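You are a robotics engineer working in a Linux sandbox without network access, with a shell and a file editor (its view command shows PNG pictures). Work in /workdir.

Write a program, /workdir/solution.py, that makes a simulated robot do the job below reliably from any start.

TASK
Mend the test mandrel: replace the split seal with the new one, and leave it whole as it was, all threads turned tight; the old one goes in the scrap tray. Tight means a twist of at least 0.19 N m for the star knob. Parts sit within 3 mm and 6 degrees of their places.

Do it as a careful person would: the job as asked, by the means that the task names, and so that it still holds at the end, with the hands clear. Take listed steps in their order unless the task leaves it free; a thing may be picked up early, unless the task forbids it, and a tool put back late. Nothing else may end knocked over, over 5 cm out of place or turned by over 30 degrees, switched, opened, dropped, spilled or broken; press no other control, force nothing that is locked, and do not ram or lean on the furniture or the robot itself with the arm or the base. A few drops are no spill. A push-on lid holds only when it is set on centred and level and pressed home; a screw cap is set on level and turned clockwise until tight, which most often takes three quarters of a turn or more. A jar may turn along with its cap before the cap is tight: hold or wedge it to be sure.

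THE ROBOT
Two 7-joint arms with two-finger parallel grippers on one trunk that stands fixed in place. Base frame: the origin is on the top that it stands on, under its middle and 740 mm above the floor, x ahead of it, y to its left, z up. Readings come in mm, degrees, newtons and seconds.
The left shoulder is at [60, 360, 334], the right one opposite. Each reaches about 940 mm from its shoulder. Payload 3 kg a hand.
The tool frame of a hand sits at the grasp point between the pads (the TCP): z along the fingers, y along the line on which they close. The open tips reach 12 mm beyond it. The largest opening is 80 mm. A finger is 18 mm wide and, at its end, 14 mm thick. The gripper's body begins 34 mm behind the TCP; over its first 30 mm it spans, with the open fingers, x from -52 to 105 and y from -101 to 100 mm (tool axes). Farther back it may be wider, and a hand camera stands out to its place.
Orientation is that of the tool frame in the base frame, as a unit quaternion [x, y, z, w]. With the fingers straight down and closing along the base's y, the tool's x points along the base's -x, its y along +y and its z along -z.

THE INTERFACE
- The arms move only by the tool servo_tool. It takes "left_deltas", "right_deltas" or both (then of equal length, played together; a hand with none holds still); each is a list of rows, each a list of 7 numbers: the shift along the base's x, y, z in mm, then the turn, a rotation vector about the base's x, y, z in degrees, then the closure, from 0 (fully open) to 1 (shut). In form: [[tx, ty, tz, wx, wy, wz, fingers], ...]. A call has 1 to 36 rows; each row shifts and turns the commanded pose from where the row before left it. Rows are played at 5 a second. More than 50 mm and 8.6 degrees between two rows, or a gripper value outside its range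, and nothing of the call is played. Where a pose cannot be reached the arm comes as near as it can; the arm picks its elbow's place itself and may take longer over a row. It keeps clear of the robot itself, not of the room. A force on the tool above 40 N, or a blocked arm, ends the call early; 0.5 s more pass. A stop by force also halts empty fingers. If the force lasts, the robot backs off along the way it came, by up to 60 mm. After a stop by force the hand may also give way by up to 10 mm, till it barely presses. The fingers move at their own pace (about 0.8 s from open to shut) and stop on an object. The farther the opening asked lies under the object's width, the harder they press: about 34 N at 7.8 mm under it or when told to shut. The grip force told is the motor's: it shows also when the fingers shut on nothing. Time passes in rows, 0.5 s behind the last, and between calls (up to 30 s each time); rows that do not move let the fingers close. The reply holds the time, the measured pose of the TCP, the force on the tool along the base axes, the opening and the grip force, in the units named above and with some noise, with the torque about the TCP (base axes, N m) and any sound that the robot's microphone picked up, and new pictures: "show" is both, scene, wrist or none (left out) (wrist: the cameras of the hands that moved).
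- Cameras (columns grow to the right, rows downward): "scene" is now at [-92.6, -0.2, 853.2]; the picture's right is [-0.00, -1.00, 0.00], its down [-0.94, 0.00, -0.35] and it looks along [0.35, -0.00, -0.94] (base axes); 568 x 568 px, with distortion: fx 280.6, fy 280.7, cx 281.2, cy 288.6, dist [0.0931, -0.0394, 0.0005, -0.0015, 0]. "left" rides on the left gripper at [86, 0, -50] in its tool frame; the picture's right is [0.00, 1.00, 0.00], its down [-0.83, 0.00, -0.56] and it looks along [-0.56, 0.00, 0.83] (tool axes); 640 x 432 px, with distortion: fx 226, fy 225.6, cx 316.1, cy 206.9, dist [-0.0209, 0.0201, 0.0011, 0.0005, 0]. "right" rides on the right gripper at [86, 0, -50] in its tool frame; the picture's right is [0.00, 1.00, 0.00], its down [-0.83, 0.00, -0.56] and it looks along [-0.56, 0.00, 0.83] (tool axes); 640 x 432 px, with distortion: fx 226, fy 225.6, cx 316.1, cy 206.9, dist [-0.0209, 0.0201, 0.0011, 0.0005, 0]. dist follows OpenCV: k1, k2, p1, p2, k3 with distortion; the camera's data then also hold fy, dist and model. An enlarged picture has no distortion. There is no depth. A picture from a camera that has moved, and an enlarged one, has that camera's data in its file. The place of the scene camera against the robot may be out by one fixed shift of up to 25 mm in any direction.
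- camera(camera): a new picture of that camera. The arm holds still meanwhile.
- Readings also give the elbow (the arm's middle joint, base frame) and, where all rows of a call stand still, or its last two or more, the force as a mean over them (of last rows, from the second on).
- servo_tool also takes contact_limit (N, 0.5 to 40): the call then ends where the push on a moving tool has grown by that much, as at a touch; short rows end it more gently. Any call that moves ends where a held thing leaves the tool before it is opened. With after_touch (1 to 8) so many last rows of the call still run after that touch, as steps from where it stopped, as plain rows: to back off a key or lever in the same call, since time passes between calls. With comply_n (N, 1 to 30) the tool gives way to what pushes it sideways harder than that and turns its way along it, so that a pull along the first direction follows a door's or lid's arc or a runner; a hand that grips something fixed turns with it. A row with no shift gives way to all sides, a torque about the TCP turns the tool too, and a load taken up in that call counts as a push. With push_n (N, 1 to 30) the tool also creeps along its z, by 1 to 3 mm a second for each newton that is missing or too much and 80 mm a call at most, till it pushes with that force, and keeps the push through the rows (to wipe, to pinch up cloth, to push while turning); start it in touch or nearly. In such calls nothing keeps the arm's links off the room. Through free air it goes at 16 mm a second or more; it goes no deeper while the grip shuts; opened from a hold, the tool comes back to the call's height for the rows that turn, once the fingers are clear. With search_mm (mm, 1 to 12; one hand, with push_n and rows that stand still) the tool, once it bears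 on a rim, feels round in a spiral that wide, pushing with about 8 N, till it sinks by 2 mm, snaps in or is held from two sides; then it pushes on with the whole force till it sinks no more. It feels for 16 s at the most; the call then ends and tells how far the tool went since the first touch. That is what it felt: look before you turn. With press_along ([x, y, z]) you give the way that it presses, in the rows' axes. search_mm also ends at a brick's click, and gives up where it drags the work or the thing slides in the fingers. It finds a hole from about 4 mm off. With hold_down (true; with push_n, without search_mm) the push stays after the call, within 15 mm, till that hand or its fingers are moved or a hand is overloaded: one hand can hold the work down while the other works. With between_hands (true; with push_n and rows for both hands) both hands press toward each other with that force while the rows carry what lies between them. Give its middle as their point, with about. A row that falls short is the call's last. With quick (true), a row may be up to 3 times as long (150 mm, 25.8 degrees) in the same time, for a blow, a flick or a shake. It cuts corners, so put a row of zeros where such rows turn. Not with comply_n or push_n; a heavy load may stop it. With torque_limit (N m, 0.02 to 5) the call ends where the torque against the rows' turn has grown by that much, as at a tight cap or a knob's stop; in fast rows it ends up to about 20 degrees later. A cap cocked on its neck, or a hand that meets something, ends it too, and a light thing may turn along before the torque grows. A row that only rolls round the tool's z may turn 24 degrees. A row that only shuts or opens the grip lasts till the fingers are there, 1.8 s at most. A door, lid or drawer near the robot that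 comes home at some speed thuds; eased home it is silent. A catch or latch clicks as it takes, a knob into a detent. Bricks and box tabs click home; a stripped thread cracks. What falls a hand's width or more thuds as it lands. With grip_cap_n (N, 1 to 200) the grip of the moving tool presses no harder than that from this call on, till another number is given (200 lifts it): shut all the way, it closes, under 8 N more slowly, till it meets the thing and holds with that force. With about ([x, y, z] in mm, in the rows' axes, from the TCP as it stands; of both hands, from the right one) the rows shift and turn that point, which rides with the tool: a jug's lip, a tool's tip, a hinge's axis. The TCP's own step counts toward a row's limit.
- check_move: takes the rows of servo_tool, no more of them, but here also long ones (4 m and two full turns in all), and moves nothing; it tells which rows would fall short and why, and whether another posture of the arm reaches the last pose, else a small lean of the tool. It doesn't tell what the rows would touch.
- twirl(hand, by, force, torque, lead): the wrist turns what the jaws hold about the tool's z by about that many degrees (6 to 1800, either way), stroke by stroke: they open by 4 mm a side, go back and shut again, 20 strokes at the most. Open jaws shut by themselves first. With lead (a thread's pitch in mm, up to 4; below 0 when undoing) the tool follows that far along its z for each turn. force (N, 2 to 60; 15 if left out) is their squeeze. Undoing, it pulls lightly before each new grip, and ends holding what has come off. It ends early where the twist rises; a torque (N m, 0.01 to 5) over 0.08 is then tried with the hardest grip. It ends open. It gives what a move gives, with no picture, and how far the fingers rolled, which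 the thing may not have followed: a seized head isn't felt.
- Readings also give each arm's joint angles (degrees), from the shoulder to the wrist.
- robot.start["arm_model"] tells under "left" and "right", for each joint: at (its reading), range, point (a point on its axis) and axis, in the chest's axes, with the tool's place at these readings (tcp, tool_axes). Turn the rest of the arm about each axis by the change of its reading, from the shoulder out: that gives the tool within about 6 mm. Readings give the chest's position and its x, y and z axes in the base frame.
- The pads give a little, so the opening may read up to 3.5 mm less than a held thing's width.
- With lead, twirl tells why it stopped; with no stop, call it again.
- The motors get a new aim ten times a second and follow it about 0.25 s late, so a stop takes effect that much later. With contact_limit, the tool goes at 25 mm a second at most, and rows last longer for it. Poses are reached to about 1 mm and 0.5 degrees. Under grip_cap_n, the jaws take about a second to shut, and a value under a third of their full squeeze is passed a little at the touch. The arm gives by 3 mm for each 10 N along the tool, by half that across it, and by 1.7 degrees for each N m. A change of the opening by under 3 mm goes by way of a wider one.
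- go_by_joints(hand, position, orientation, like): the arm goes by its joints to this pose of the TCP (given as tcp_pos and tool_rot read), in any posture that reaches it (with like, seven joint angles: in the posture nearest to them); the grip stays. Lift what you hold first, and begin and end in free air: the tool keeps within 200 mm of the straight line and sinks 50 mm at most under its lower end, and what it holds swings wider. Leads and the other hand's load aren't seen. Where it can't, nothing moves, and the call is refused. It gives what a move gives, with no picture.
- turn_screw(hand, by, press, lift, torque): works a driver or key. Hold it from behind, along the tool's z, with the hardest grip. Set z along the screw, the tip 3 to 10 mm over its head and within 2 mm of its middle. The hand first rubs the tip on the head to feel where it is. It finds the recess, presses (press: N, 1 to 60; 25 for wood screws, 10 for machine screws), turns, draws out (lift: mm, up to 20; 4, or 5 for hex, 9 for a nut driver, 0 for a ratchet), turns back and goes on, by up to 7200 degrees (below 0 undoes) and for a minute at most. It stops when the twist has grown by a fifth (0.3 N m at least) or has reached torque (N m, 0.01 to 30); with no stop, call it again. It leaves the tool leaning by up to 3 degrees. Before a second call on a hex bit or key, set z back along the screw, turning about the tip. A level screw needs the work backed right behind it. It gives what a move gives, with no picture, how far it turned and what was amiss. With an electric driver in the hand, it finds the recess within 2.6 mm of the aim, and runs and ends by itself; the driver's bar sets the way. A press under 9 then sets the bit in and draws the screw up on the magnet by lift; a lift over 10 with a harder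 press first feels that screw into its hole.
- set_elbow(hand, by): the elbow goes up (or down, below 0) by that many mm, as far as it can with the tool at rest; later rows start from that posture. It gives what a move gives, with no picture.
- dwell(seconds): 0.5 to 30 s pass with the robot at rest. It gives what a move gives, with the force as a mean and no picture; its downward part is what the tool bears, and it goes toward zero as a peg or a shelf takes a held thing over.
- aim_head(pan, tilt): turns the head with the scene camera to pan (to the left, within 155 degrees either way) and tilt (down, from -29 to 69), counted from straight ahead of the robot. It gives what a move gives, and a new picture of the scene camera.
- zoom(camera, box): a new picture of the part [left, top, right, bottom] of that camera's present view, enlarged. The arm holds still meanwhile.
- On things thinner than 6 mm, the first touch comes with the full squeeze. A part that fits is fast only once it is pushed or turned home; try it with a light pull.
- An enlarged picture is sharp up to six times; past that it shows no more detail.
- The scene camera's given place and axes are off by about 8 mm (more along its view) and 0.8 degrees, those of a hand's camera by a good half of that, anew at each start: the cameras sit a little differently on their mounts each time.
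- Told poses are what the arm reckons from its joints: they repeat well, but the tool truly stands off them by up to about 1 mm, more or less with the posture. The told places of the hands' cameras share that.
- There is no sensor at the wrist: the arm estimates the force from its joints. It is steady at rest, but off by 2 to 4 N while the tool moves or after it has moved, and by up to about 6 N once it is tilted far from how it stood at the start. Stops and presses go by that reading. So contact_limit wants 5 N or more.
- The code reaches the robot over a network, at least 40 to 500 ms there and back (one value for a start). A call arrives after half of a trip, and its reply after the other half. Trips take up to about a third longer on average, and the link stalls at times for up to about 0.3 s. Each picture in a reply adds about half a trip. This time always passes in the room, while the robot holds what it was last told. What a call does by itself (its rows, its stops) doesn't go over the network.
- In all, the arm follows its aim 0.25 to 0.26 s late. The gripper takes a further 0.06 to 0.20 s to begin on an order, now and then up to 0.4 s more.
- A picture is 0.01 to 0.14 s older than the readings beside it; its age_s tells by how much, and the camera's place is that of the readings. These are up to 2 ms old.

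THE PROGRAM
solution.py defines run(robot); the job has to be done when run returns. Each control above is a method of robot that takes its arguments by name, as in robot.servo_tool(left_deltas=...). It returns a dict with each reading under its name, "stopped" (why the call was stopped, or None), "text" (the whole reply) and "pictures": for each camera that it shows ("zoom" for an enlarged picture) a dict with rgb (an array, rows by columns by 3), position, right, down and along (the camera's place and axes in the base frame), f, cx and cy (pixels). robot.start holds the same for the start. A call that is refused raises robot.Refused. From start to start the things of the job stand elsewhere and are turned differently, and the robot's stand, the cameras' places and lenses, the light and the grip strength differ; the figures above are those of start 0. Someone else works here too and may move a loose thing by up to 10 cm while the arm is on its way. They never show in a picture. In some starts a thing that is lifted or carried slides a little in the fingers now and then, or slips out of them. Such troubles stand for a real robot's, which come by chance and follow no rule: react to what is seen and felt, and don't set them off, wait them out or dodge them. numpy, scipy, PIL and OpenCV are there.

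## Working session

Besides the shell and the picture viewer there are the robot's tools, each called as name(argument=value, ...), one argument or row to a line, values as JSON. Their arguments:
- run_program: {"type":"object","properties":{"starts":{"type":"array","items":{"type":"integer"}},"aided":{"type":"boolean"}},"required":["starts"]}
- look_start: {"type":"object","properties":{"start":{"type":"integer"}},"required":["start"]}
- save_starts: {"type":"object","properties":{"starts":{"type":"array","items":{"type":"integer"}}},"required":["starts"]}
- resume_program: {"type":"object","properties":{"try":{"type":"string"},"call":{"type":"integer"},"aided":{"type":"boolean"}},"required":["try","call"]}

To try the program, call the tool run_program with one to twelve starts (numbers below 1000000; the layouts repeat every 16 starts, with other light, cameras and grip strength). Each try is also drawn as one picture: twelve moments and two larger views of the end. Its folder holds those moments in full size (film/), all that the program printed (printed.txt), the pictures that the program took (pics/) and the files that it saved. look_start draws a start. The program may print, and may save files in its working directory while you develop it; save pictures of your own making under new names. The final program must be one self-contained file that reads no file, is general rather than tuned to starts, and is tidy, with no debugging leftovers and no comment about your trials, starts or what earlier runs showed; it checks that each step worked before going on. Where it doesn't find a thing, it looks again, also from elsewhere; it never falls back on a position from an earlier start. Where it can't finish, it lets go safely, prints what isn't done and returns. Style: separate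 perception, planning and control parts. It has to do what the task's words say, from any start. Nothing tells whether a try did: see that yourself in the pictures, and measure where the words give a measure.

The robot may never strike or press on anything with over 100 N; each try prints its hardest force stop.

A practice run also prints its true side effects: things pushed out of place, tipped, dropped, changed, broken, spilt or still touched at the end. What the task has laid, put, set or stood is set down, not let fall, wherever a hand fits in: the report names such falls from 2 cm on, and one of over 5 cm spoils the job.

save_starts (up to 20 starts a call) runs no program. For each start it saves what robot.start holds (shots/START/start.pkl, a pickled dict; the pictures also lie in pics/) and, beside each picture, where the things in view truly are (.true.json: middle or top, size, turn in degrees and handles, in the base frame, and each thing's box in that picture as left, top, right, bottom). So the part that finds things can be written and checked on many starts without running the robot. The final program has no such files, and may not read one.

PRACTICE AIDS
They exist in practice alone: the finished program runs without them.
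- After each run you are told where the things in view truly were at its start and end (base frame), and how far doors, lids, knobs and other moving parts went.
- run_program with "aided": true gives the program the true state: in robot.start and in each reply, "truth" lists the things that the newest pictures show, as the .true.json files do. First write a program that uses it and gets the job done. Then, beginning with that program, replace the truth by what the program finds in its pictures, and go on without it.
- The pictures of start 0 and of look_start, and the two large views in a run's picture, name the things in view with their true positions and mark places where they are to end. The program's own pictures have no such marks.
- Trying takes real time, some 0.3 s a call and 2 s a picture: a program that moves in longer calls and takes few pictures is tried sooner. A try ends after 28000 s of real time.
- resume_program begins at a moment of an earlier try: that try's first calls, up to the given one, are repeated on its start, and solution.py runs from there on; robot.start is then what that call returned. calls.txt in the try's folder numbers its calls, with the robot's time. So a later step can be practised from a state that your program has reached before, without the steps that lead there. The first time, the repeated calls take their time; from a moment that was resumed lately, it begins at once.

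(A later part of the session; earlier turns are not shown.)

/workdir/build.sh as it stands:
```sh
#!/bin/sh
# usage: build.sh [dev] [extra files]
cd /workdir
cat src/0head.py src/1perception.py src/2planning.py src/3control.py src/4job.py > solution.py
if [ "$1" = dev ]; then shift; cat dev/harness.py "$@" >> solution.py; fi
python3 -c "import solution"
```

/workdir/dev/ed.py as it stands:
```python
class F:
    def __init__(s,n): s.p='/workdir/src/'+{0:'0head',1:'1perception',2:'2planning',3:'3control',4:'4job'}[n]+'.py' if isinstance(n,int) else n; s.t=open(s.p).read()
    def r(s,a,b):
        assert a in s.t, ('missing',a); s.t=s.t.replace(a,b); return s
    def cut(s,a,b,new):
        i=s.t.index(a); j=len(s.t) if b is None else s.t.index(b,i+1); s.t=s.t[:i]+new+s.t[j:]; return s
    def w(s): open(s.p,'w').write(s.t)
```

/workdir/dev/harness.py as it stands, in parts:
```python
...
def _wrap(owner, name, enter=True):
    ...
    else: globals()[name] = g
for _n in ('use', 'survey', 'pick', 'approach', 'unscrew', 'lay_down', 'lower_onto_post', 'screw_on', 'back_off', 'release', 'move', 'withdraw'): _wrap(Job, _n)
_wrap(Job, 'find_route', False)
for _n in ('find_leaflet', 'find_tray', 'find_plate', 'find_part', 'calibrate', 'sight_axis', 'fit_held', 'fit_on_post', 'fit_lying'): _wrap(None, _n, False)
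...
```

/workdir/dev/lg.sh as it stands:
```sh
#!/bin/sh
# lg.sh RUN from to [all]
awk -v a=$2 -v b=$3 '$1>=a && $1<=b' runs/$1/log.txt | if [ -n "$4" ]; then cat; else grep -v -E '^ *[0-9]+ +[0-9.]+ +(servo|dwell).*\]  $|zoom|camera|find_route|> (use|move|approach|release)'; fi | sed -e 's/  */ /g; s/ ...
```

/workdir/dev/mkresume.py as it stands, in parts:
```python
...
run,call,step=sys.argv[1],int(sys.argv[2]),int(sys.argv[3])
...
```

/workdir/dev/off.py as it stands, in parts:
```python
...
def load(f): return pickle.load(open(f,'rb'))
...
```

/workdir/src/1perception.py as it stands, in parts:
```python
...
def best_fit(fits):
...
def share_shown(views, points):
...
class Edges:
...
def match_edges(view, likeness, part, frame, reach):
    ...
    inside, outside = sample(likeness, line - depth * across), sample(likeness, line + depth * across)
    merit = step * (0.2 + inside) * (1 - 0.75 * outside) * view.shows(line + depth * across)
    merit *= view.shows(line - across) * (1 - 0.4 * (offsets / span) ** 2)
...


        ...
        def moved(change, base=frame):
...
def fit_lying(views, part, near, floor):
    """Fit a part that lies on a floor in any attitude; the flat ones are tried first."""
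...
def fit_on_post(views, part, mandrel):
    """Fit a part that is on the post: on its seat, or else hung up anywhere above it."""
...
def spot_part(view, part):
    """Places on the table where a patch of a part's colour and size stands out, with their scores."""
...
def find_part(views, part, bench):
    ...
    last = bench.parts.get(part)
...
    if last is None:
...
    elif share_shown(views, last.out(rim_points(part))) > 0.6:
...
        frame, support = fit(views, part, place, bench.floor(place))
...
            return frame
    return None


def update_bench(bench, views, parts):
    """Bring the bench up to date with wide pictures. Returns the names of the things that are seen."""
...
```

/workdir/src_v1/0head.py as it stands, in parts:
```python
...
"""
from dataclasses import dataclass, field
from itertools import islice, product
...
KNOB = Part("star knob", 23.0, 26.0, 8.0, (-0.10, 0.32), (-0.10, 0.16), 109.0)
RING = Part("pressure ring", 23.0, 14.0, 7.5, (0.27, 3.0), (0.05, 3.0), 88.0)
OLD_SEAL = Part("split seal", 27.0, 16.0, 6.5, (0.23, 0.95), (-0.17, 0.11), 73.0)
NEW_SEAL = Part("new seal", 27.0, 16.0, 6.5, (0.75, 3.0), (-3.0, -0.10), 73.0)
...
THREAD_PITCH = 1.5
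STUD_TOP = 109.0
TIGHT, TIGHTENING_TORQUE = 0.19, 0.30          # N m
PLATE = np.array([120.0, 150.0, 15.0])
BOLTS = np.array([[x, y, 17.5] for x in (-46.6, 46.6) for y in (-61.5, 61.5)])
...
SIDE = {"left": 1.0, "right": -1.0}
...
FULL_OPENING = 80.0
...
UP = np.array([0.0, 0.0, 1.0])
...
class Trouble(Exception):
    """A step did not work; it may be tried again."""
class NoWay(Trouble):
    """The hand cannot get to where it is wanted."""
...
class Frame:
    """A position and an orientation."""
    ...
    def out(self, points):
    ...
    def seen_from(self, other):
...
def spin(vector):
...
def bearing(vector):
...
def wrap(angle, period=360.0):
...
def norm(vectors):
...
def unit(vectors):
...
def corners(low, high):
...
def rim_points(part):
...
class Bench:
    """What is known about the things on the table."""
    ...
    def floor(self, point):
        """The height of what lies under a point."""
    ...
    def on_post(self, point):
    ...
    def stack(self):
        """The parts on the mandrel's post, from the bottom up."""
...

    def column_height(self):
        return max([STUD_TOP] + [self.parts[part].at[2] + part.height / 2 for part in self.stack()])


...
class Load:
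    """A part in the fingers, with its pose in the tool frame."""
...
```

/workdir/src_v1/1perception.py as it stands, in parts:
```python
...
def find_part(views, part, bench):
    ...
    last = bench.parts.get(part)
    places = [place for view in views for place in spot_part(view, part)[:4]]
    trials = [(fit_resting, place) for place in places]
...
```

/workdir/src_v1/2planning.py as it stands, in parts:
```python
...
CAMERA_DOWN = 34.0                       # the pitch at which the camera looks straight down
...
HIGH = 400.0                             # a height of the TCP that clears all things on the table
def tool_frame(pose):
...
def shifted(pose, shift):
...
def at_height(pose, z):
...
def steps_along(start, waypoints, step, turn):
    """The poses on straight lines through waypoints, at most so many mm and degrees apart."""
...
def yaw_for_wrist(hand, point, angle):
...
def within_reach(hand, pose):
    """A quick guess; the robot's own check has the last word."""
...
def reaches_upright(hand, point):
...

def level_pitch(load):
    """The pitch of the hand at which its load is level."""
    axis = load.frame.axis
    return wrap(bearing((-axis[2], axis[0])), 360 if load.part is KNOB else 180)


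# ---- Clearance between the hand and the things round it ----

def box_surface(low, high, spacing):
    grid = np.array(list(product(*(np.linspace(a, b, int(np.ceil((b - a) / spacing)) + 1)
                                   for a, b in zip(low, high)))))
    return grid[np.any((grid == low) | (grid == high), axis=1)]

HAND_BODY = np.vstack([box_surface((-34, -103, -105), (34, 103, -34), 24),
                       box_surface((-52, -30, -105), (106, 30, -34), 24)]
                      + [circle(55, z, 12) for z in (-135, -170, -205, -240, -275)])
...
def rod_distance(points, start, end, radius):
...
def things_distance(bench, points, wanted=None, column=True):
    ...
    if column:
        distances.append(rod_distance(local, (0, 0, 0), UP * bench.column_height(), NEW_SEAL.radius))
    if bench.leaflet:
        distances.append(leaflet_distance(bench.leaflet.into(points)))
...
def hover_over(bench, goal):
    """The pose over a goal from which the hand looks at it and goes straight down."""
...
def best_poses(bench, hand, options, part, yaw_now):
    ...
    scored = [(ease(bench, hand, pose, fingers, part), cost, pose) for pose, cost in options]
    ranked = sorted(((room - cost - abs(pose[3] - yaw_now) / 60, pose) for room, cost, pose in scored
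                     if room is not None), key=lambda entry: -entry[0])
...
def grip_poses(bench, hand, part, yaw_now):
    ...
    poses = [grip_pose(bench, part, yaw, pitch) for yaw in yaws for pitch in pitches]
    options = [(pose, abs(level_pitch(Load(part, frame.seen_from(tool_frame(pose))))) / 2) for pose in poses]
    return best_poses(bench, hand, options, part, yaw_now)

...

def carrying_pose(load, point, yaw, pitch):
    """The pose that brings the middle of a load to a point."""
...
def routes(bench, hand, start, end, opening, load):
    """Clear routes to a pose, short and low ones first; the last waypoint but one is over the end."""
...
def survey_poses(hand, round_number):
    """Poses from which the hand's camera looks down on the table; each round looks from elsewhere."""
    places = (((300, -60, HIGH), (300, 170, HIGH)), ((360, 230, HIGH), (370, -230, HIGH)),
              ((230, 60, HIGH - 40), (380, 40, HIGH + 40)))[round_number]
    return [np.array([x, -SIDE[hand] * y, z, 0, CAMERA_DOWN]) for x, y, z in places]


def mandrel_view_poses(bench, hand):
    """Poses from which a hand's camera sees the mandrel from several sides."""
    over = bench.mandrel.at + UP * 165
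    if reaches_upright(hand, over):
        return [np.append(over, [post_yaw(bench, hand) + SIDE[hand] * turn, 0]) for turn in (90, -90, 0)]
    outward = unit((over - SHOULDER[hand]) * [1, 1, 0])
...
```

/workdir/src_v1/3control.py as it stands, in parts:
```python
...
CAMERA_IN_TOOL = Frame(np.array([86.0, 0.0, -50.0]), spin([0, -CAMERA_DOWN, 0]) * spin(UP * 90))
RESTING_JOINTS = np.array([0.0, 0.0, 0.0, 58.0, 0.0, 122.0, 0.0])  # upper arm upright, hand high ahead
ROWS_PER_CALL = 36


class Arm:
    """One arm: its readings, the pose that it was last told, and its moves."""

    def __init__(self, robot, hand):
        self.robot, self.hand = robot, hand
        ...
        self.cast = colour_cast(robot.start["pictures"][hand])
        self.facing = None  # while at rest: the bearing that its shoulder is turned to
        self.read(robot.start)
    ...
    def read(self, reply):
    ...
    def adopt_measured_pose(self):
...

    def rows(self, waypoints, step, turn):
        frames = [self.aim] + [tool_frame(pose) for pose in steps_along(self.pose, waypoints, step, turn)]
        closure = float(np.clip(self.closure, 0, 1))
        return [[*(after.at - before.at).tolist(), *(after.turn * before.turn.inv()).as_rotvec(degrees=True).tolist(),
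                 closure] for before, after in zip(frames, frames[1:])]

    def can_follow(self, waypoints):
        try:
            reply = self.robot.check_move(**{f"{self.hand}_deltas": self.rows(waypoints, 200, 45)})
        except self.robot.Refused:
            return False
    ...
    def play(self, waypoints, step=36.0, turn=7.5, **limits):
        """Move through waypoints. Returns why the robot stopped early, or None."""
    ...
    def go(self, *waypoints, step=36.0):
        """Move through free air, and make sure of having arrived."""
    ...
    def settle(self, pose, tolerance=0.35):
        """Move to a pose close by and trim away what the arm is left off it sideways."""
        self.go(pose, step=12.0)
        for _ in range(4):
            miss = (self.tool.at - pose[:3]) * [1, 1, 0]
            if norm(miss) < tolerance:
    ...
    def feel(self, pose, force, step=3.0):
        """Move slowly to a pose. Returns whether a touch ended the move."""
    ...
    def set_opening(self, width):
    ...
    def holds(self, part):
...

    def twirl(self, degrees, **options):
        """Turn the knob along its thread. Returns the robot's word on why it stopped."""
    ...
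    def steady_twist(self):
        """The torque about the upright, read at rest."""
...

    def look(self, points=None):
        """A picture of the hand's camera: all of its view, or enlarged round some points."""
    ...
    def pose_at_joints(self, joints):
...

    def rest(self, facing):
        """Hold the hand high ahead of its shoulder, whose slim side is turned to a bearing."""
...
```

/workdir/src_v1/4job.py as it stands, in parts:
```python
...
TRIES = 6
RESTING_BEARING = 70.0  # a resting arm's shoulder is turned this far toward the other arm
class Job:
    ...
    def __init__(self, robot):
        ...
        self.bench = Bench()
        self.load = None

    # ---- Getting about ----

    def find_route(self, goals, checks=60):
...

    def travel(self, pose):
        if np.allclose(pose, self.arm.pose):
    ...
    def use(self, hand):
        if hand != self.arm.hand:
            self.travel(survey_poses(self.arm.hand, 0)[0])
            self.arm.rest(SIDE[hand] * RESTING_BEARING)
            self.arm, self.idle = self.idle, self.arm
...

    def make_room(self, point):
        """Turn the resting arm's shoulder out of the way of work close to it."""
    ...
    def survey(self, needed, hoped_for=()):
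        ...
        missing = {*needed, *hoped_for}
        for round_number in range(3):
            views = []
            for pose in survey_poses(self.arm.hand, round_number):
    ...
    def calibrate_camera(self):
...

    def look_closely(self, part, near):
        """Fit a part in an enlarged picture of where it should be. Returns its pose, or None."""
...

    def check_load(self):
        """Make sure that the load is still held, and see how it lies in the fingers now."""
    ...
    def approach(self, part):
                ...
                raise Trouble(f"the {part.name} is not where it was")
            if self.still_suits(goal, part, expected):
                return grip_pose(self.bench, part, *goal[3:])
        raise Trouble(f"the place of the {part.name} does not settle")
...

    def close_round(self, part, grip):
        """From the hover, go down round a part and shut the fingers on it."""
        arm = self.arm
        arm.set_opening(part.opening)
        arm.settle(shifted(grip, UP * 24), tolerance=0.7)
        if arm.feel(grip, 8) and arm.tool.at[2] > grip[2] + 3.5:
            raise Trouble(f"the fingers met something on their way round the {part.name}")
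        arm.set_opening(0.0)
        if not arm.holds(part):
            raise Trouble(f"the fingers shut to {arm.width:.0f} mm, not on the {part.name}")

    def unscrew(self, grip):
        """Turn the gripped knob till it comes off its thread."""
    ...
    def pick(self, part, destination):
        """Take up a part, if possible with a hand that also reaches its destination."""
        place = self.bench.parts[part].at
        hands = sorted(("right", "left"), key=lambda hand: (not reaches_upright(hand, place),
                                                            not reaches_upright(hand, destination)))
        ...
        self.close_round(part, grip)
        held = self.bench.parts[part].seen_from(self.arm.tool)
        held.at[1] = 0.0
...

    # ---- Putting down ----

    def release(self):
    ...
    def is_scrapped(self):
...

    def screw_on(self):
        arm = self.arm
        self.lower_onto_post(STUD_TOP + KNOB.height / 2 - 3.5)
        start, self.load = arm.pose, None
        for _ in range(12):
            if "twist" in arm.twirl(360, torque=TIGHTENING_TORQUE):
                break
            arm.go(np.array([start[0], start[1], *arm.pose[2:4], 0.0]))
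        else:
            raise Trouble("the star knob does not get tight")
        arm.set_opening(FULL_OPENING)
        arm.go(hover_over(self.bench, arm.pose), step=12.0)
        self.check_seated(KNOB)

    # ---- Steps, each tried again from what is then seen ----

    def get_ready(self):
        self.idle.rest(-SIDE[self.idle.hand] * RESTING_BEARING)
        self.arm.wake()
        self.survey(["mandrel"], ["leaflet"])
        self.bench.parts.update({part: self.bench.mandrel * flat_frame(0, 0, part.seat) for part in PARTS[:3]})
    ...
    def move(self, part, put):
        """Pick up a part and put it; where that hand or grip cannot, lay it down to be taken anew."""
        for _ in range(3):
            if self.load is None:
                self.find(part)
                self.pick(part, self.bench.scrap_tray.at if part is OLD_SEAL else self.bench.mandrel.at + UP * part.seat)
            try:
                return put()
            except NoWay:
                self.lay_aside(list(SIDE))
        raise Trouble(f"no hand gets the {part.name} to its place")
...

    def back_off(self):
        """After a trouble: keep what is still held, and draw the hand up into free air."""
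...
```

```bash
cd /workdir && python3 - <<'E'
exec(open('dev/ed.py').read())
f=F(1)
f.r("BASE = 0.2\n","").r("(BASE + inside)","(0.2 + inside)")
f.cut('    places = [place for view in views for place in spot_part','def update_bench','''    spots = sorted((spot for view in views for spot in spot_part(view, part)), key=lambda spot: -spot[1])
    trials = [(fit_resting, *spot) for spot in spots]
    if last is None:
        trials += [(fit_lying, *spot) for spot in spots]
    elif share_shown(views, last.out(rim_points(part))) > 0.6:
        trials.insert(0, (fit_resting if abs(last.axis[2]) > 0.99 else fit_lying, last.at, 0.7))
    for fit, place, score in trials:
        frame, support = fit(views, part, place, bench.floor(place))
        if support + 0.2 * min(score, 1) > 0.88:
            return frame
    return None


''')
f.w()
E
cat > dev/k1.py <<'E'
exec(open('/workdir/dev/off.py').read())
s=load('/workdir/shots/0/start.pkl')
class R: start=s
for h in ('right','left'):
    print(h,s['arm_model'][h]['range'])
a=Arm(R,'right')
def pts(q):
    model = s["arm_model"][a.hand]; moved = Frame(np.array(s["chest position"], float), Rotation.identity()); o=[]
    for angle, reading, point, axis in zip(q, model["at"], model["point"], model["axis"]):
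        o.append(moved.out(point))
        turn = spin(unit(np.array(axis, float)) * (angle - reading)); moved = moved * Frame(point - turn.apply(point), turn)
    return np.array(o)
for q in ([55,0,0,90,0,90,0],[50,0,0,80,0,100,0],[0,0,0,58,0,122,0],[29,-16,9,124,23,98,36]): print(q,a.pose_at_joints(q).at)
for tgt in ([260,-30,480],[280,-60,500],[260,0,520]):
 for sg in (1,-1):
  def res(q):
    f=a.pose_at_joints(q); return np.r_[f.at-tgt,(f.axis-UP)*500,(q[4]-sg*150)*.3,q[6]*.1]
  for q0 in ([55,10,0,140,sg*150,140,0],[0,30,60,140,sg*150,140,0],[100,30,-40,140,sg*150,140,0]):
    r=least_squares(res,q0); p=pts(r.x); print(tgt,r.x.round(),round(r.cost,1),'elbow',p[3].round(),'wrist',p[5].round())
E
python3 dev/k1.py
```

```text
right [[-164.0, 164.0], [-99.0, 99.0], [-164.0, 164.0], [6.0, 174.0], [-164.0, 164.0], [-33.0, 179.0], [-209.0, 119.0]]
left [[-164.0, 164.0], [-99.0, 99.0], [-164.0, 164.0], [6.0, 174.0], [-164.0, 164.0], [-33.0, 179.0], [-209.0, 119.0]]
[55, 0, 0, 90, 0, 90, 0] [378.2   94.08 525.5 ]
[50, 0, 0, 80, 0, 100, 0] [403.61  49.18 590.93]
[0, 0, 0, 58, 0, 122, 0] [ 512.51 -360.16  716.44]
[29, -16, 9, 124, 23, 98, 36] [304.62 -60.13 407.11]
[260, -30, 480] [ 18.  13.  34. 156. 150. 165.   0.] 0.0 elbow [ 177. -274.  626.] wrist [ 245. -117.  273.]
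[260, -30, 480] [ 18.  13.  34. 156. 150. 165.   0.] 0.0 elbow [ 177. -274.  626.] wrist [ 245. -117.  273.]
[260, -30, 480] [ 18.  13.  34. 156. 150. 165.   0.] 0.0 elbow [ 177. -274.  626.] wrist [ 245. -117.  273.]
[260, -30, 480] [ 100.   13.  -34.  156. -150.  165.   -0.] 0.0 elbow [  82. -216.  626.] wrist [190. -83. 273.]
[260, -30, 480] [ 100.   13.  -34.  156. -150.  165.   -0.] 0.0 elbow [  82. -216.  626.] wrist [190. -83. 273.]
[260, -30, 480] [ 100.   13.  -34.  156. -150.  165.   -0.] 0.0 elbow [  82. -216.  626.] wrist [190. -83. 273.]
[280, -60, 500] [-12.  10.  59. 159. 150. 162.   0.] 0.0 elbow [ 170. -312.  638.] wrist [ 257. -145.  293.]
[280, -60, 500] [-12.  10.  59. 159. 150. 162.   0.] 0.0 elbow [ 170. -312.  638.] wrist [ 257. -145.  293.]
[280, -60, 500] [-12.  10.  59. 159. 150. 162.   0.] 0.0 elbow [ 170. -312.  638.] wrist [ 257. -145.  293.]
[280, -60, 500] [ 120.   10.  -59.  159. -150.  162.   -0.] 0.0 elbow [  73. -241.  638.] wrist [ 206. -107.  293.]
[280, -60, 500] [ 120.   10.  -59.  159. -150.  162.    0.] 0.0 elbow [  73. -241.  638.] wrist [ 206. -107.  293.]
[280, -60, 500] [ 120.   10.  -59.  159. -150.  162.   -0.] 0.0 elbow [  73. -241.  638.] wrist [ 206. -107.  293.]
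[260, 0, 520] [ -9.  13.  64. 153. 150. 156.   0.] 0.0 elbow [ 178. -303.  633.] wrist [248. -87. 313.]
[260, 0, 520] [ -9.  13.  64. 153. 150. 156.   0.] 0.0 elbow [ 178. -303.  633.] wrist [248. -87. 313.]
[260, 0, 520] [ -9.  13.  64. 153. 150. 156.  -0.] 0.0 elbow [ 178. -303.  633.] wrist [248. -87. 313.]
[260, 0, 520] [ 131.   13.  -64.  153. -150.  156.   -0.] 0.0 elbow [  46. -230.  633.] wrist [192. -56. 313.]
[260, 0, 520] [ 131.   13.  -64.  153. -150.  156.    0.] 0.0 elbow [  46. -230.  633.] wrist [192. -56. 313.]
[260, 0, 520] [ 131.   13.  -64.  153. -150.  156.   -0.] 0.0 elbow [  46. -230.  633.] wrist [192. -56. 313.]
```

```bash
cd /workdir && cat >> dev/k1.py <<'E'
print()
HUB=np.array([55,0,0,90,0,90,0])
for path in ([HUB,[28,8,28,120,75,122,0],[0,15,55,150,150,155,0]],[HUB,[28,8,28,120,75,122,-45],[0,15,55,150,150,155,-90]],[[70,0,-15,90,0,90,0],[70,0,-70,58,0,122,0]],[[-88,43,128,124,60,110,0],[70,0,-15,90,0,90,0]]):
  for q0,q1 in zip(path,path[1:]):
    fs=[a.pose_at_joints(q) for q in np.linspace(q0,q1,12)]
    body=np.vstack([f.out(HAND_BODY) for f in fs]); at=np.array([f.at for f in fs])
    print(q1,'end',at[-1].round(),fs[-1].axis,round(fs[-1].heading),'dev',norm(at-np.linspace(at[0],at[-1],12)).max().round(),'tcp zmin',at[:,2].min().round(),'body',body.min(0).round(),body.max(0).round())
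r=least_squares(lambda q:np.r_[(a.pose_at_joints(q).axis-UP)*500,(q-[0,15,55,150,150,155,0])*.1],[0,15,55,150,150,155,0]); print(r.x,a.pose_at_joints(r.x.round()).at,a.pose_at_joints(r.x.round()).axis)
E
python3 dev/k1.py | tail -8
```

```text
[28, 8, 28, 120, 75, 122, 0] end [122.  99. 461.] [-0.98 -0.    0.2 ] -81 dev 79.0 tcp zmin 422.0 body [135. -10. 339.] [482. 195. 801.]
[0, 15, 55, 150, 150, 155, 0] end [272.  12. 513.] [0.01 0.01 1.  ] -98 dev 52.0 tcp zmin 461.0 body [ 96. -98. 237.] [402. 188. 563.]
[28, 8, 28, 120, 75, 122, -45] end [122.  99. 461.] [-0.98 -0.    0.2 ] -91 dev 79.0 tcp zmin 422.0 body [134. -10. 335.] [482. 181. 801.]
[0, 15, 55, 150, 150, 155, -90] end [272.  12. 513.] [0.01 0.01 1.  ] 172 dev 52.0 tcp zmin 461.0 body [100. -95. 237.] [403. 179. 567.]
[70, 0, -70, 58, 0, 122, 0] end [ 513. -360.  716.] [-0.  0. -1.] 180 dev 74.0 tcp zmin 525.0 body [ 274. -463.  559.] [599. 181. 991.]
[70, 0, -15, 90, 0, 90, 0] end [378.  94. 525.] [ 0. -0. -1.] -125 dev 248.0 tcp zmin 342.0 body [ 238. -253.  280.] [584. 192. 800.]
[ -0.    14.8   55.07 149.68 149.93 155.28  -0.  ] [272.25  12.34 512.61] [0.01 0.01 1.  ]
```

```bash
cd /workdir && python3 - <<'E'
exec(open('dev/ed.py').read())
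f=F(0)
f.r('''STUD_TOP = 109.0
TIGHT, TIGHTENING_TORQUE = 0.19, 0.30          # N m
''','''POST_RADIUS, STUD_TOP = 10.0, 109.0
TIGHT = 0.19                                   # N m
''')
f.r('''    def column_height(self):
        return max([STUD_TOP] + [self.parts[part].at[2] + part.height / 2 for part in self.stack()])
''','''    def stack_height(self):
        tops = [self.parts[part].at[2] + part.height / 2 for part in self.stack()]
        return max(tops, default=NEW_SEAL.seat - NEW_SEAL.height / 2)

    def column_height(self):
        return max(STUD_TOP, self.stack_height())
''')
f.w()

f=F(2)
f.cut('def level_pitch','# ---- Clearance','''def level_pitch(load):
    """The pitch of the hand at which its load is level, either way up."""
    axis = load.frame.axis
    return wrap(bearing((-axis[2], axis[0])), 180)


def is_upturned(load):
    """Whether the load is the knob, held with its hub toward the palm."""
    return load.part is KNOB and load.frame.axis[2] > 0


''')
f.r('''        distances.append(rod_distance(local, (0, 0, 0), UP * bench.column_height(), NEW_SEAL.radius))
''','''        distances += [rod_distance(local, (0, 0, 0), UP * bench.stack_height(), NEW_SEAL.radius),
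                      rod_distance(local, (0, 0, 0), UP * STUD_TOP, POST_RADIUS + 6)]
''')
f.r("abs(pose[3] - yaw_now) / 60","abs(pose[3] - yaw_now) / 20")
f.r('''    options = [(pose, abs(level_pitch(Load(part, frame.seen_from(tool_frame(pose))))) / 2) for pose in poses]
''','''    loads = [Load(part, frame.seen_from(tool_frame(pose))) for pose in poses]
    options = [(pose, abs(level_pitch(load)) / 2 + 40 * is_upturned(load)) for pose, load in zip(poses, loads)]
''')
f.r('''def carrying_pose(''','''def taking_pose(hand, giver, offered):
    """The pose that grips a held-up knob from above, with the fingers between those of the giver."""
    point = offered.at + UP * KNOB.grip_height
    easy = yaw_for_wrist(hand, point, -45)
    return np.append(point, [easy + wrap(giver.heading + 90 - easy, 180), 0])


def carrying_pose(''')
f.r('''    return [np.array([x, -SIDE[hand] * y, z, 0, CAMERA_DOWN]) for x, y, z in places]
''','''    return [np.array([x, -SIDE[hand] * y, z, 0, CAMERA_DOWN]) for x, y, z in places]


def second_look_poses(hand, pose):
    """Poses from which the camera sees what is under the hand from another side."""
    poses = [at_height(pose, max(pose[2], 150)) + [0, 0, 0, turn, 0] for turn in (70, -70, 0)]
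    return [pose for pose in poses if within_reach(hand, pose)]
''')
f.r("(380, 40, HIGH + 40)))[round_number]","(380, 40, HIGH + 40)))[round_number % 3]")
f.w()

f=F(3)
f.r('''RESTING_JOINTS = np.array([0.0, 0.0, 0.0, 58.0, 0.0, 122.0, 0.0])  # upper arm upright, hand high ahead
ROWS_PER_CALL = 36
''','''ROWS_PER_CALL = 36
TORQUE_DOUBT = 0.15  # N m by which the reading of a twist may be off
# Postures, as joint angles; the same angles give mirrored postures on the two arms.
RESTING = np.array([0.0, 0, 0, 58, 0, 122, 0])           # upper arm upright, hand high ahead
READY = np.array([55.0, 0, 0, 90, 0, 90, 0])             # upper arm upright, hand over the table
FINGERS_UP = np.array([0.0, 15, 55, 150, 150, 155, 0])   # over the table, for the other hand to take from
''')
f.r("self.facing = None  # while at rest: the bearing that its shoulder is turned to","self.facing = 0.0  # the bearing that its shoulder is turned to; None while it works")
f.cut('    def rows(self','    def can_follow','''    def rows(self, waypoints, step, turn):
        frames = [self.aim] + [tool_frame(pose) for pose in steps_along(self.pose, waypoints, step, turn)]
        rows = []
        for before, after in zip(frames, frames[1:]):
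            change = np.append(after.at - before.at, (after.turn * before.turn.inv()).as_rotvec(degrees=True))
            pieces = int(norm(change[3:]) / (turn + 0.5)) + 1
            rows += [(change / pieces).tolist() + [float(np.clip(self.closure, 0, 1))]] * pieces
        return rows

''')
f.r('''    def twirl(self''','''    def close_round(self, part, grip):
        """From over a part, go down round it and shut the fingers on it."""
        self.set_opening(part.opening)
        self.settle(shifted(grip, UP * 24), tolerance=0.7)
        if self.feel(grip, 8) and self.tool.at[2] > grip[2] + 3.5:
            raise Trouble(f"the fingers met something on their way round the {part.name}")
        self.set_opening(0.0)
        if not self.holds(part):
            raise Trouble(f"the fingers shut to {self.width:.0f} mm, not on the {part.name}")

    def twirl(self''')
f.r('''    def look(self''','''    def bears_twist(self, twist):
        """Whether what the fingers grip stands up to a clockwise twist."""
        slack = self.steady_twist()
        for _ in range(8):
            self.play([self.pose - [0, 0, 0, 1.2, 0]])
            if self.steady_twist() - slack > twist + TORQUE_DOUBT:
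                return True
        return False

    def look(self''')
f.cut('    def rest(self',None,'''    def swing(self, *postures):
        """Go through postures by the joints."""
        for joints in postures:
            goal = self.pose_at_joints(joints)
            stopped = self.read(self.robot.go_by_joints(
                hand=self.hand, position=goal.at.tolist(), orientation=goal.turn.as_quat().tolist(),
                like=joints.tolist()))
            self.adopt_measured_pose()
            if stopped:
                raise Trouble(f"the {self.hand} arm was stopped: {stopped}")

    def rest(self, facing):
        """Hold the hand high ahead of its shoulder, whose slim side is turned to a bearing."""
        def faced(joints):
            return joints + (joints[0] + SIDE[self.hand] * facing) * np.array([-1, 0, 1, 0, 0, 0, 0])
        if self.facing is None:
            self.swing(faced(READY))
        else:
            below = np.append(self.pose_at_joints(RESTING).at - [8, 0, 100], [0, 0])
            self.go(at_height(self.pose, np.clip(self.pose[2], HIGH + 50, below[2])), below)
        self.swing(faced(RESTING))
        self.facing = facing

    def wake(self):
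        """Come from the start, from rest or from high over the table to the first survey pose."""
        at_start, self.facing = self.facing == 0, None
        if not at_start:
            self.swing(READY)
        self.go(at_height(self.pose, HIGH + 50), survey_poses(self.hand, 0)[0])


''')
f.w()

f=F(4)
f.r('''        self.load = None

    # ---- Getting about''','''        self.load = None
        self.troubles = 0  # in the present step

    # ---- Getting about''')
f.cut('    def travel(self','    def make_room','''    def travel(self, *poses):
        """Go to the first of some poses that the hand can get to."""
        arm = self.arm
        for pose in poses:
            if np.allclose(pose, arm.pose):
                return
            high = min(arm.pose[2], pose[2]) > HIGH - 50
            for route in [[pose]] if high else routes(self.bench, arm.hand, arm.pose, pose, arm.width, self.load):
                if arm.can_follow(route):
                    arm.go(*route)
                    return
        raise NoWay(f"the {arm.hand} hand finds no way to where it would look")

    def withdraw(self):
        self.travel(*(survey_poses(self.arm.hand, round_number)[0] for round_number in (0, 2)))

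    def use(self, hand):
        if hand != self.arm.hand:
            self.withdraw()
            self.arm.rest(SIDE[hand] * RESTING_BEARING)
            self.arm, self.idle = self.idle, self.arm
            self.arm.wake()
        if not self.arm.calibrated:
            self.calibrate_camera()

''')
f.r("for round_number in range(3):\n            views = []","for round_number in range(self.troubles // 2, self.troubles // 2 + 3):\n            views = []")
f.cut('    def look_closely','    def check_load','''    def fit_close_up(self, part, near):
        view = self.arm.look(near + corners(-np.full(3, part.radius), np.full(3, part.radius)))
        if self.bench.on_post(near):
            return fit_on_post([view], part, self.bench.mandrel)
        return fit_lying([view], part, near, self.bench.floor(near))

    def look_closely(self, part, near):
        """Look for a part under the hand, if need be from a second side. Returns its pose, or None."""
        hover, fits = self.arm.pose, [self.fit_close_up(part, near)]
        if fits[0][1] < 0.8:
            with suppress(NoWay):
                self.travel(*second_look_poses(self.arm.hand, hover))
                fits.append(self.fit_close_up(part, near))
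                self.travel(hover)
        frame, support = best_fit(fits)
        if support < 0.68:
            self.bench.parts.pop(part, None)
            return None
        self.bench.parts[part] = frame
        return frame

''')
f.r("            if self.still_suits(goal, part, expected):\n                return","            if self.still_suits(goal, part, expected) and np.allclose(self.arm.pose, route[-1]):\n                return")
f.cut('    def close_round','    def unscrew','')
f.cut('        place = self.bench.parts[part].at\n        hands','        held = self.bench','''        frame = self.bench.parts[part]
        # An overturned knob will change hands, and is to end up in the right one.
        hands = ["left", "right"] if part is KNOB and frame.tilt > 150 else ["right", "left"]
        hands.sort(key=lambda hand: (not reaches_upright(hand, frame.at), not reaches_upright(hand, destination)))
        for hand in hands:
            try:
                self.use(hand)
                grip = self.approach(part)
                break
            except NoWay:
                if hand == hands[-1]:
                    raise
        self.arm.close_round(part, grip)
''')
f.r('''        # An overturned knob will change hands, and is to end up in the right one.
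        hands = ["left", "right"] if part is KNOB and frame.tilt > 150 else ["right", "left"]
''','''        hands = ["right", "left"]
        if part is KNOB and frame.tilt > 150:  # it will change hands, so both must be ready
            self.use("left")
            hands.reverse()
''')
f.r('''    # ---- Putting down ----
''','''    def turn_over(self):
        """Right an upturned knob: its hand holds it up from below, and the other takes it from above."""
        giver, taker = self.arm, self.idle
        self.check_load()
        if abs(level_pitch(self.load)) > 8 or not taker.calibrated:
            raise NoWay("the star knob cannot be passed on as it is held")
        self.withdraw()
        taker.rest(0.0)
        try:
            giver.swing(READY, (READY + FINGERS_UP) / 2, FINGERS_UP)
            self.check_load()
            offered = giver.tool * self.load.frame
            grip = taking_pose(taker.hand, giver.tool, offered)
            taker.go(shifted(grip, UP * 90))
            taker.close_round(KNOB, grip)
            self.arm, self.idle, self.load = taker, giver, Load(KNOB, offered.seen_from(taker.tool))
        finally:
            self.idle.set_opening(FULL_OPENING)
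            taker.go(at_height(taker.pose, max(taker.pose[2], giver.tool.at[2] + 90)), step=20.0)
            taker.rest(SIDE[giver.hand] * RESTING_BEARING)
            giver.swing((READY + FINGERS_UP) / 2)
            self.idle.rest(SIDE[self.arm.hand] * RESTING_BEARING)
            self.arm.wake()

    # ---- Putting down ----
''')
f.cut('    def screw_on','    # ---- Steps','''    def screw_on(self):
        """Set the knob on the stud and turn it till it stands up to the twist that is asked for."""
        arm = self.arm
        self.lower_onto_post(STUD_TOP + KNOB.height / 2 - 3.5)
        centre = arm.pose[:2]
        self.bench.parts[KNOB], self.load = arm.tool * self.load.frame, None
        for _ in range(12):
            stiff = "twist" in arm.twirl(360, torque=1.6 * TIGHT)
            arm.go(np.array([*centre, max(arm.pose[2], KNOB.seat + KNOB.grip_height), arm.pose[3], 0.0]))
            if stiff:
                arm.set_opening(0.0)
                if arm.holds(KNOB) and arm.bears_twist(TIGHT):
                    break
        else:
            raise Trouble("the star knob does not get tight")
        arm.set_opening(FULL_OPENING)
        arm.go(hover_over(self.bench, arm.pose), step=12.0)
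        self.check_seated(KNOB)

''')
f.r('''        self.travel(survey_poses(self.arm.hand, 0)[0])
        self.bench = Bench(''','''        self.withdraw()
        self.bench = Bench(''')
f.r("        for _ in range(3):\n            if self.load is None:","        for _ in range(4):\n            if self.load is None:")
f.r('''            try:
                return put()
''','''            try:
                if is_upturned(self.load):
                    self.turn_over()
                return put()
''')
f.cut('    def back_off',None,'''    def check_scrap(self):
        self.survey(["scrap tray", OLD_SEAL.name])
        if not self.is_scrapped():
            self.move(OLD_SEAL, self.lay_in_scrap_tray)

    def back_off(self):
        """After a trouble: keep what is still held, and draw the hand up into free air."""
        arm = self.arm
        arm.steady_twist()
        if self.load and not arm.holds(self.load.part):
            self.load = None
        if self.load is None and arm.squeeze > 3 and arm.width > 3:
            arm.set_opening(min(arm.width + 8, FULL_OPENING))
        if arm.pose[2] < STUD_TOP + 30:
            arm.play([hover_over(self.bench, arm.pose)], step=8.0)
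        if self.load is None:
            arm.set_opening(FULL_OPENING)

    def attempt(self, step):
        """Do a step. After a trouble, try again; after several, straighten the arm and look round first."""
        for self.troubles in range(TRIES):
            try:
                if self.troubles:
                    self.back_off()
                if self.troubles > 1 and self.bench.mandrel:
                    self.withdraw()
                    self.arm.wake()
                    self.survey([])
                step()
                return True
            except (Trouble, self.robot.Refused) as trouble:
                print(f"Trouble: {trouble}.")
        return False

    def let_go(self):
        """Set down what is still held: on a free spot, or else on whatever lies under the hand."""
        with suppress(Trouble, self.robot.Refused):
            self.back_off()
            if self.load:
                self.lay_aside()
        if self.load:
            self.arm.feel(at_height(self.arm.pose, 15), 7, step=5.0)
            self.release()

    def steps(self):
        return [("find the things", self.get_ready),
                ("take off the star knob", lambda: self.move(KNOB, self.lay_aside)),
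                ("take off the pressure ring", lambda: self.move(RING, self.lay_aside)),
                ("lay the split seal in the scrap tray", lambda: self.move(OLD_SEAL, self.lay_in_scrap_tray)),
                ("fit the new seal", lambda: self.move(NEW_SEAL, self.slide_onto_post)),
                ("refit the pressure ring", lambda: self.move(RING, self.slide_onto_post)),
                ("screw the star knob on tight", lambda: self.move(KNOB, self.screw_on)),
                ("see that the split seal still lies in the scrap tray", self.check_scrap)]


def run(robot):
    job = Job(robot)
    steps = job.steps()
    while steps and job.attempt(steps[0][1]):
        steps.pop(0)
    with suppress(Trouble, robot.Refused):
        if steps:
            job.let_go()
        job.withdraw()
    print(f"Not done: {'; '.join(name for name, _ in steps)}." if steps else "The mandrel is mended.")
''')
f.r('''        self.survey(["scrap tray", OLD_SEAL.name])
        if not self.is_scrapped():
''','''        if self.load is None:
            self.survey(["scrap tray", OLD_SEAL.name])
        if self.load or not self.is_scrapped():
''')
f.w()
F(0).r("from dataclasses","from contextlib import suppress\nfrom dataclasses").w()
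F('dev/harness.py').r("'move', 'withdraw')","'move', 'withdraw', 'turn_over', 'let_go', 'check_scrap')").r("_wrap(Job, 'find_route', False)","_wrap(Job, 'find_route', False); _wrap(Arm, 'bears_twist', False)").w()
E
python3 dev/mkresume.py 013_start11 46 1; cat > dev/x1.py <<'E'

_steps2=Job.steps
Job.steps=lambda self:[("back",self.back_off)]+_steps2(self)[:1]
E
./build.sh dev dev/res.py dev/x1.py
```

```text
(no output)
```

resume_program(
  try="013_start11",
  call=46,
  aided=true,
)

```text
start 11: the program ran to its end; ended at 606 s after 201 calls; force stops 0; side effects: none; picture: runs/017_start11/film.png
truly, at the start (base frame, mm): seal middle [81.0, 184.0, 12.0], turned -112.0 degrees; pressure ring middle [195.0, -20.0, 88.0], turned -90.0 degrees; star knob middle [195.0, -20.0, 109.0], turned -90.0 degrees; split seal middle [195.0, -20.0, 73.0], turned -90.0 degrees; scrap top [195.0, -270.0, 4.0], turned -90.0 degrees; mandrel leaflet middle [453.0, -133.0, 133.0], turned -101.0 degrees
truly, at the end (base frame, mm): distance sleeve middle [195.0, -20.0, 45.0], turned -90.0 degrees; seal middle [81.0, 184.0, 12.0], turned -112.0 degrees; pressure ring middle [195.0, -20.0, 88.0], turned -90.0 degrees; star knob middle [278.0, -51.0, 23.0], turned -90.0 degrees; split seal middle [195.0, -20.0, 73.0], turned -90.0 degrees; scrap top [195.0, -270.0, 4.0], turned -90.0 degrees; mandrel leaflet middle [453.0, -133.0, 133.0], turned -101.0 degrees; seal tray middle [124.0, 179.0, 11.0], turned -62.0 degrees
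Trouble: it found no way there; nothing moved.
Trouble: it found no way there; nothing moved.
Trouble: it found no way there; nothing moved.
Trouble: the left arm was stopped: stopped (left hand): the held thing left the tool; the commanded pose is now the measured one.
Trouble: the left hand finds no way to its goal.
Trouble: the left hand finds no way to its goal.
Not done: take off the star knob.
calls 201 t 605.5 real 290
```

```bash
cd /workdir && W=210 dev/lg.sh 017_start11 0 75 | grep -v -E 'find_(leaflet|tray)|new seal' | head -70
```

```text
 0 0.0 > back_off ()
 5 292.2 = fit_on_post (star knob) (<[200. -29.3 109.9] tilt 0.0 head 23>, float32) TRUE [371.0, 94.0, 13.0] tilt 180
 8 296.0 = fit_on_post (star knob) (<[203.9 -19.1 129.5] tilt 17.7 head 5>, 0.30) TRUE [371.0, 94.0, 13.0] tilt 180
 10 299.8 > survey ((star knob))
 16 306.7 = find_part (star knob) <[371.4 89.4 12.9] tilt 180.0 head -11> TRUE [371.0, 94.0, 13.0] tilt 180
 16 306.7 > pick (star knob, [196.1 -20.5 109. ])
 16 306.7 > withdraw ()
 19 312.3 go_by r 0 {'like': [70.0, 0.0, -15.0, 90.0, 0.0, 90.0, 0.0]} [377.7 95. 525.9] [54.9 0. -0.3] F [0.4 -1. -0.7] Tz 0.09 w 80.0 0.2 q [58 0 -3 90 0 90 0] 
 20 315.0 go_by r 0 {'like': [70.0, 0.0, -70.0, 58.0, 0.0, 122.0, 0.0]} [512. -360.6 716. ] [0.3 0.2 0. ] F [0.5 0.1 0.3] Tz -0.05 w 80.0 0.0 q [27 0 -27 58 0 122 0] 
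 21 317.5 go_by l 0 {'like': [55.0, 0.0, 0.0, 90.0, 0.0, 90.0, 0.0]} [377.7 -94.2 525. ] [-55. -0.1 0.1] F [-0.9 0.9 -2.3] Tz -0.02 w 80.0 0.1 q [79 0 -24 90 0 90 0] 
 31 332.8 = calibrate (pressure ring) ([-0.9 1.9 -3.4 -0.2 0.1 0.4], <[195.2 -20.4 0. ] tilt 0.0 head -0>) TRUE [195.0, -20.0, 88.0] tilt 0
 34 338.0 = find_part (star knob) <[371. 92.8 13. ] tilt 180.0 head -11> TRUE [371.0, 94.0, 13.0] tilt 180
 36 340.1 = fit_lying (star knob) (<[371.3 93.2 13.1] tilt 180.0 head -12>, 0.95) TRUE [371.0, 94.0, 13.0] tilt 180
 36 340.1 = approach (star knob) [371.3 93.2 16.7 -11. -18. ] TRUE [371.0, 94.0, 13.0] tilt 180
 42 349.5 > turn_over ()
 43 349.5 = fit_held (star knob) (<[1.5 -0.3 3.6] tilt 18.3 head -180>, 0.71) world <[370.4 92.5 55.4] tilt 179.4 head -11> TRUE [371.0, 93.0, 55.0] tilt 180
 43 349.5 ! turn_over the star knob cannot be passed on as it is held
 43 349.5 > lay_down (function)
 44 349.5 check left hand would fall short: row 4, 5 (row 4: joint 1 at its end (1 is at the shoulder); short by 27.0 mm and 0.0 degrees; another posture of the arm reaches the last pose)
 49 358.2 = fit_held (star knob) (<[2.2 -0.3 3.2] tilt 18.8 head -179>, 0.67) world <[300. 60.1 53.8] tilt 179.3 head -88> TRUE [300.0, 60.0, 54.0] tilt 180
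 51 362.3 servo l 6 {'cl': 6} [300.2 58.9 17.2] [-86.5 -18.1 -0.1] F [0.4 1.4 -2.2] Tz 0.0 w 45.0 34.8 q [80 24 -20 147 113 16 -135] stopped in row 5 (left hand): TOUCH
 55 365.7 = fit_lying (star knob) (<[300.2 58.4 13.1] tilt 180.0 head 33>, 0.97) TRUE [300.0, 59.0, 13.0] tilt 180
 55 365.7 > pick (star knob, [195.2 -20.4 109. ])
 58 370.1 = find_part (star knob) <[299.9 58.8 13. ] tilt 180.0 head -27> TRUE [300.0, 59.0, 13.0] tilt 180
 60 372.1 = fit_lying (star knob) (<[300.2 58.4 13. ] tilt 180.0 head 33>, 0.94) TRUE [300.0, 59.0, 13.0] tilt 180
 60 372.1 = approach (star knob) [300.2 58.4 14.5 -146.5 0. ] TRUE [300.0, 59.0, 13.0] tilt 180
 67 382.3 > turn_over ()
 68 382.3 = fit_held (star knob) (<[0.7 0.3 1.2] tilt 0.9 head 1>, 0.89) world <[301. 58.3 55.6] tilt 179.1 head 33> TRUE [301.0, 59.0, 55.0] tilt 180
 68 382.3 > withdraw ()
 72 391.5 go_by r 0 {'like': [0.0, 0.0, 0.0, 58.0, 0.0, 122.0, 0.0]} [512.2 -360.4 716.6] [0. 0. 0.1] F [-0.4 -1.3 0.3] Tz -0.08 w 80.0 0.0 q [8 0 -8 58 0 122 0] 
 73 393.3 go_by l 0 {'like': [55.0, 0.0, 0.0, 90.0, 0.0, 90.0, 0.0]} [378.2 -94.4 525.1] [-55.1 -0.2 -0.2] F [-1.1 -1.1 -4.1] Tz -0.14 w 44.8 33.4 q [48 0 7 90 0 90 0] 
 74 395.9 go_by l 0 {'like': [27.5, 7.5, 27.5, 120.0, 75.0, 122.5, 0.0]} [128.1 -96.2 463.6] [-98. 35.7 -104.1] F [1.2 3. -1.4] Tz -0.01 w 44.2 31.2 q [27 8 28 120 75 122 0] 
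 75 395.9 REFUSED go_by_joints it found no way there; nothing moved
```

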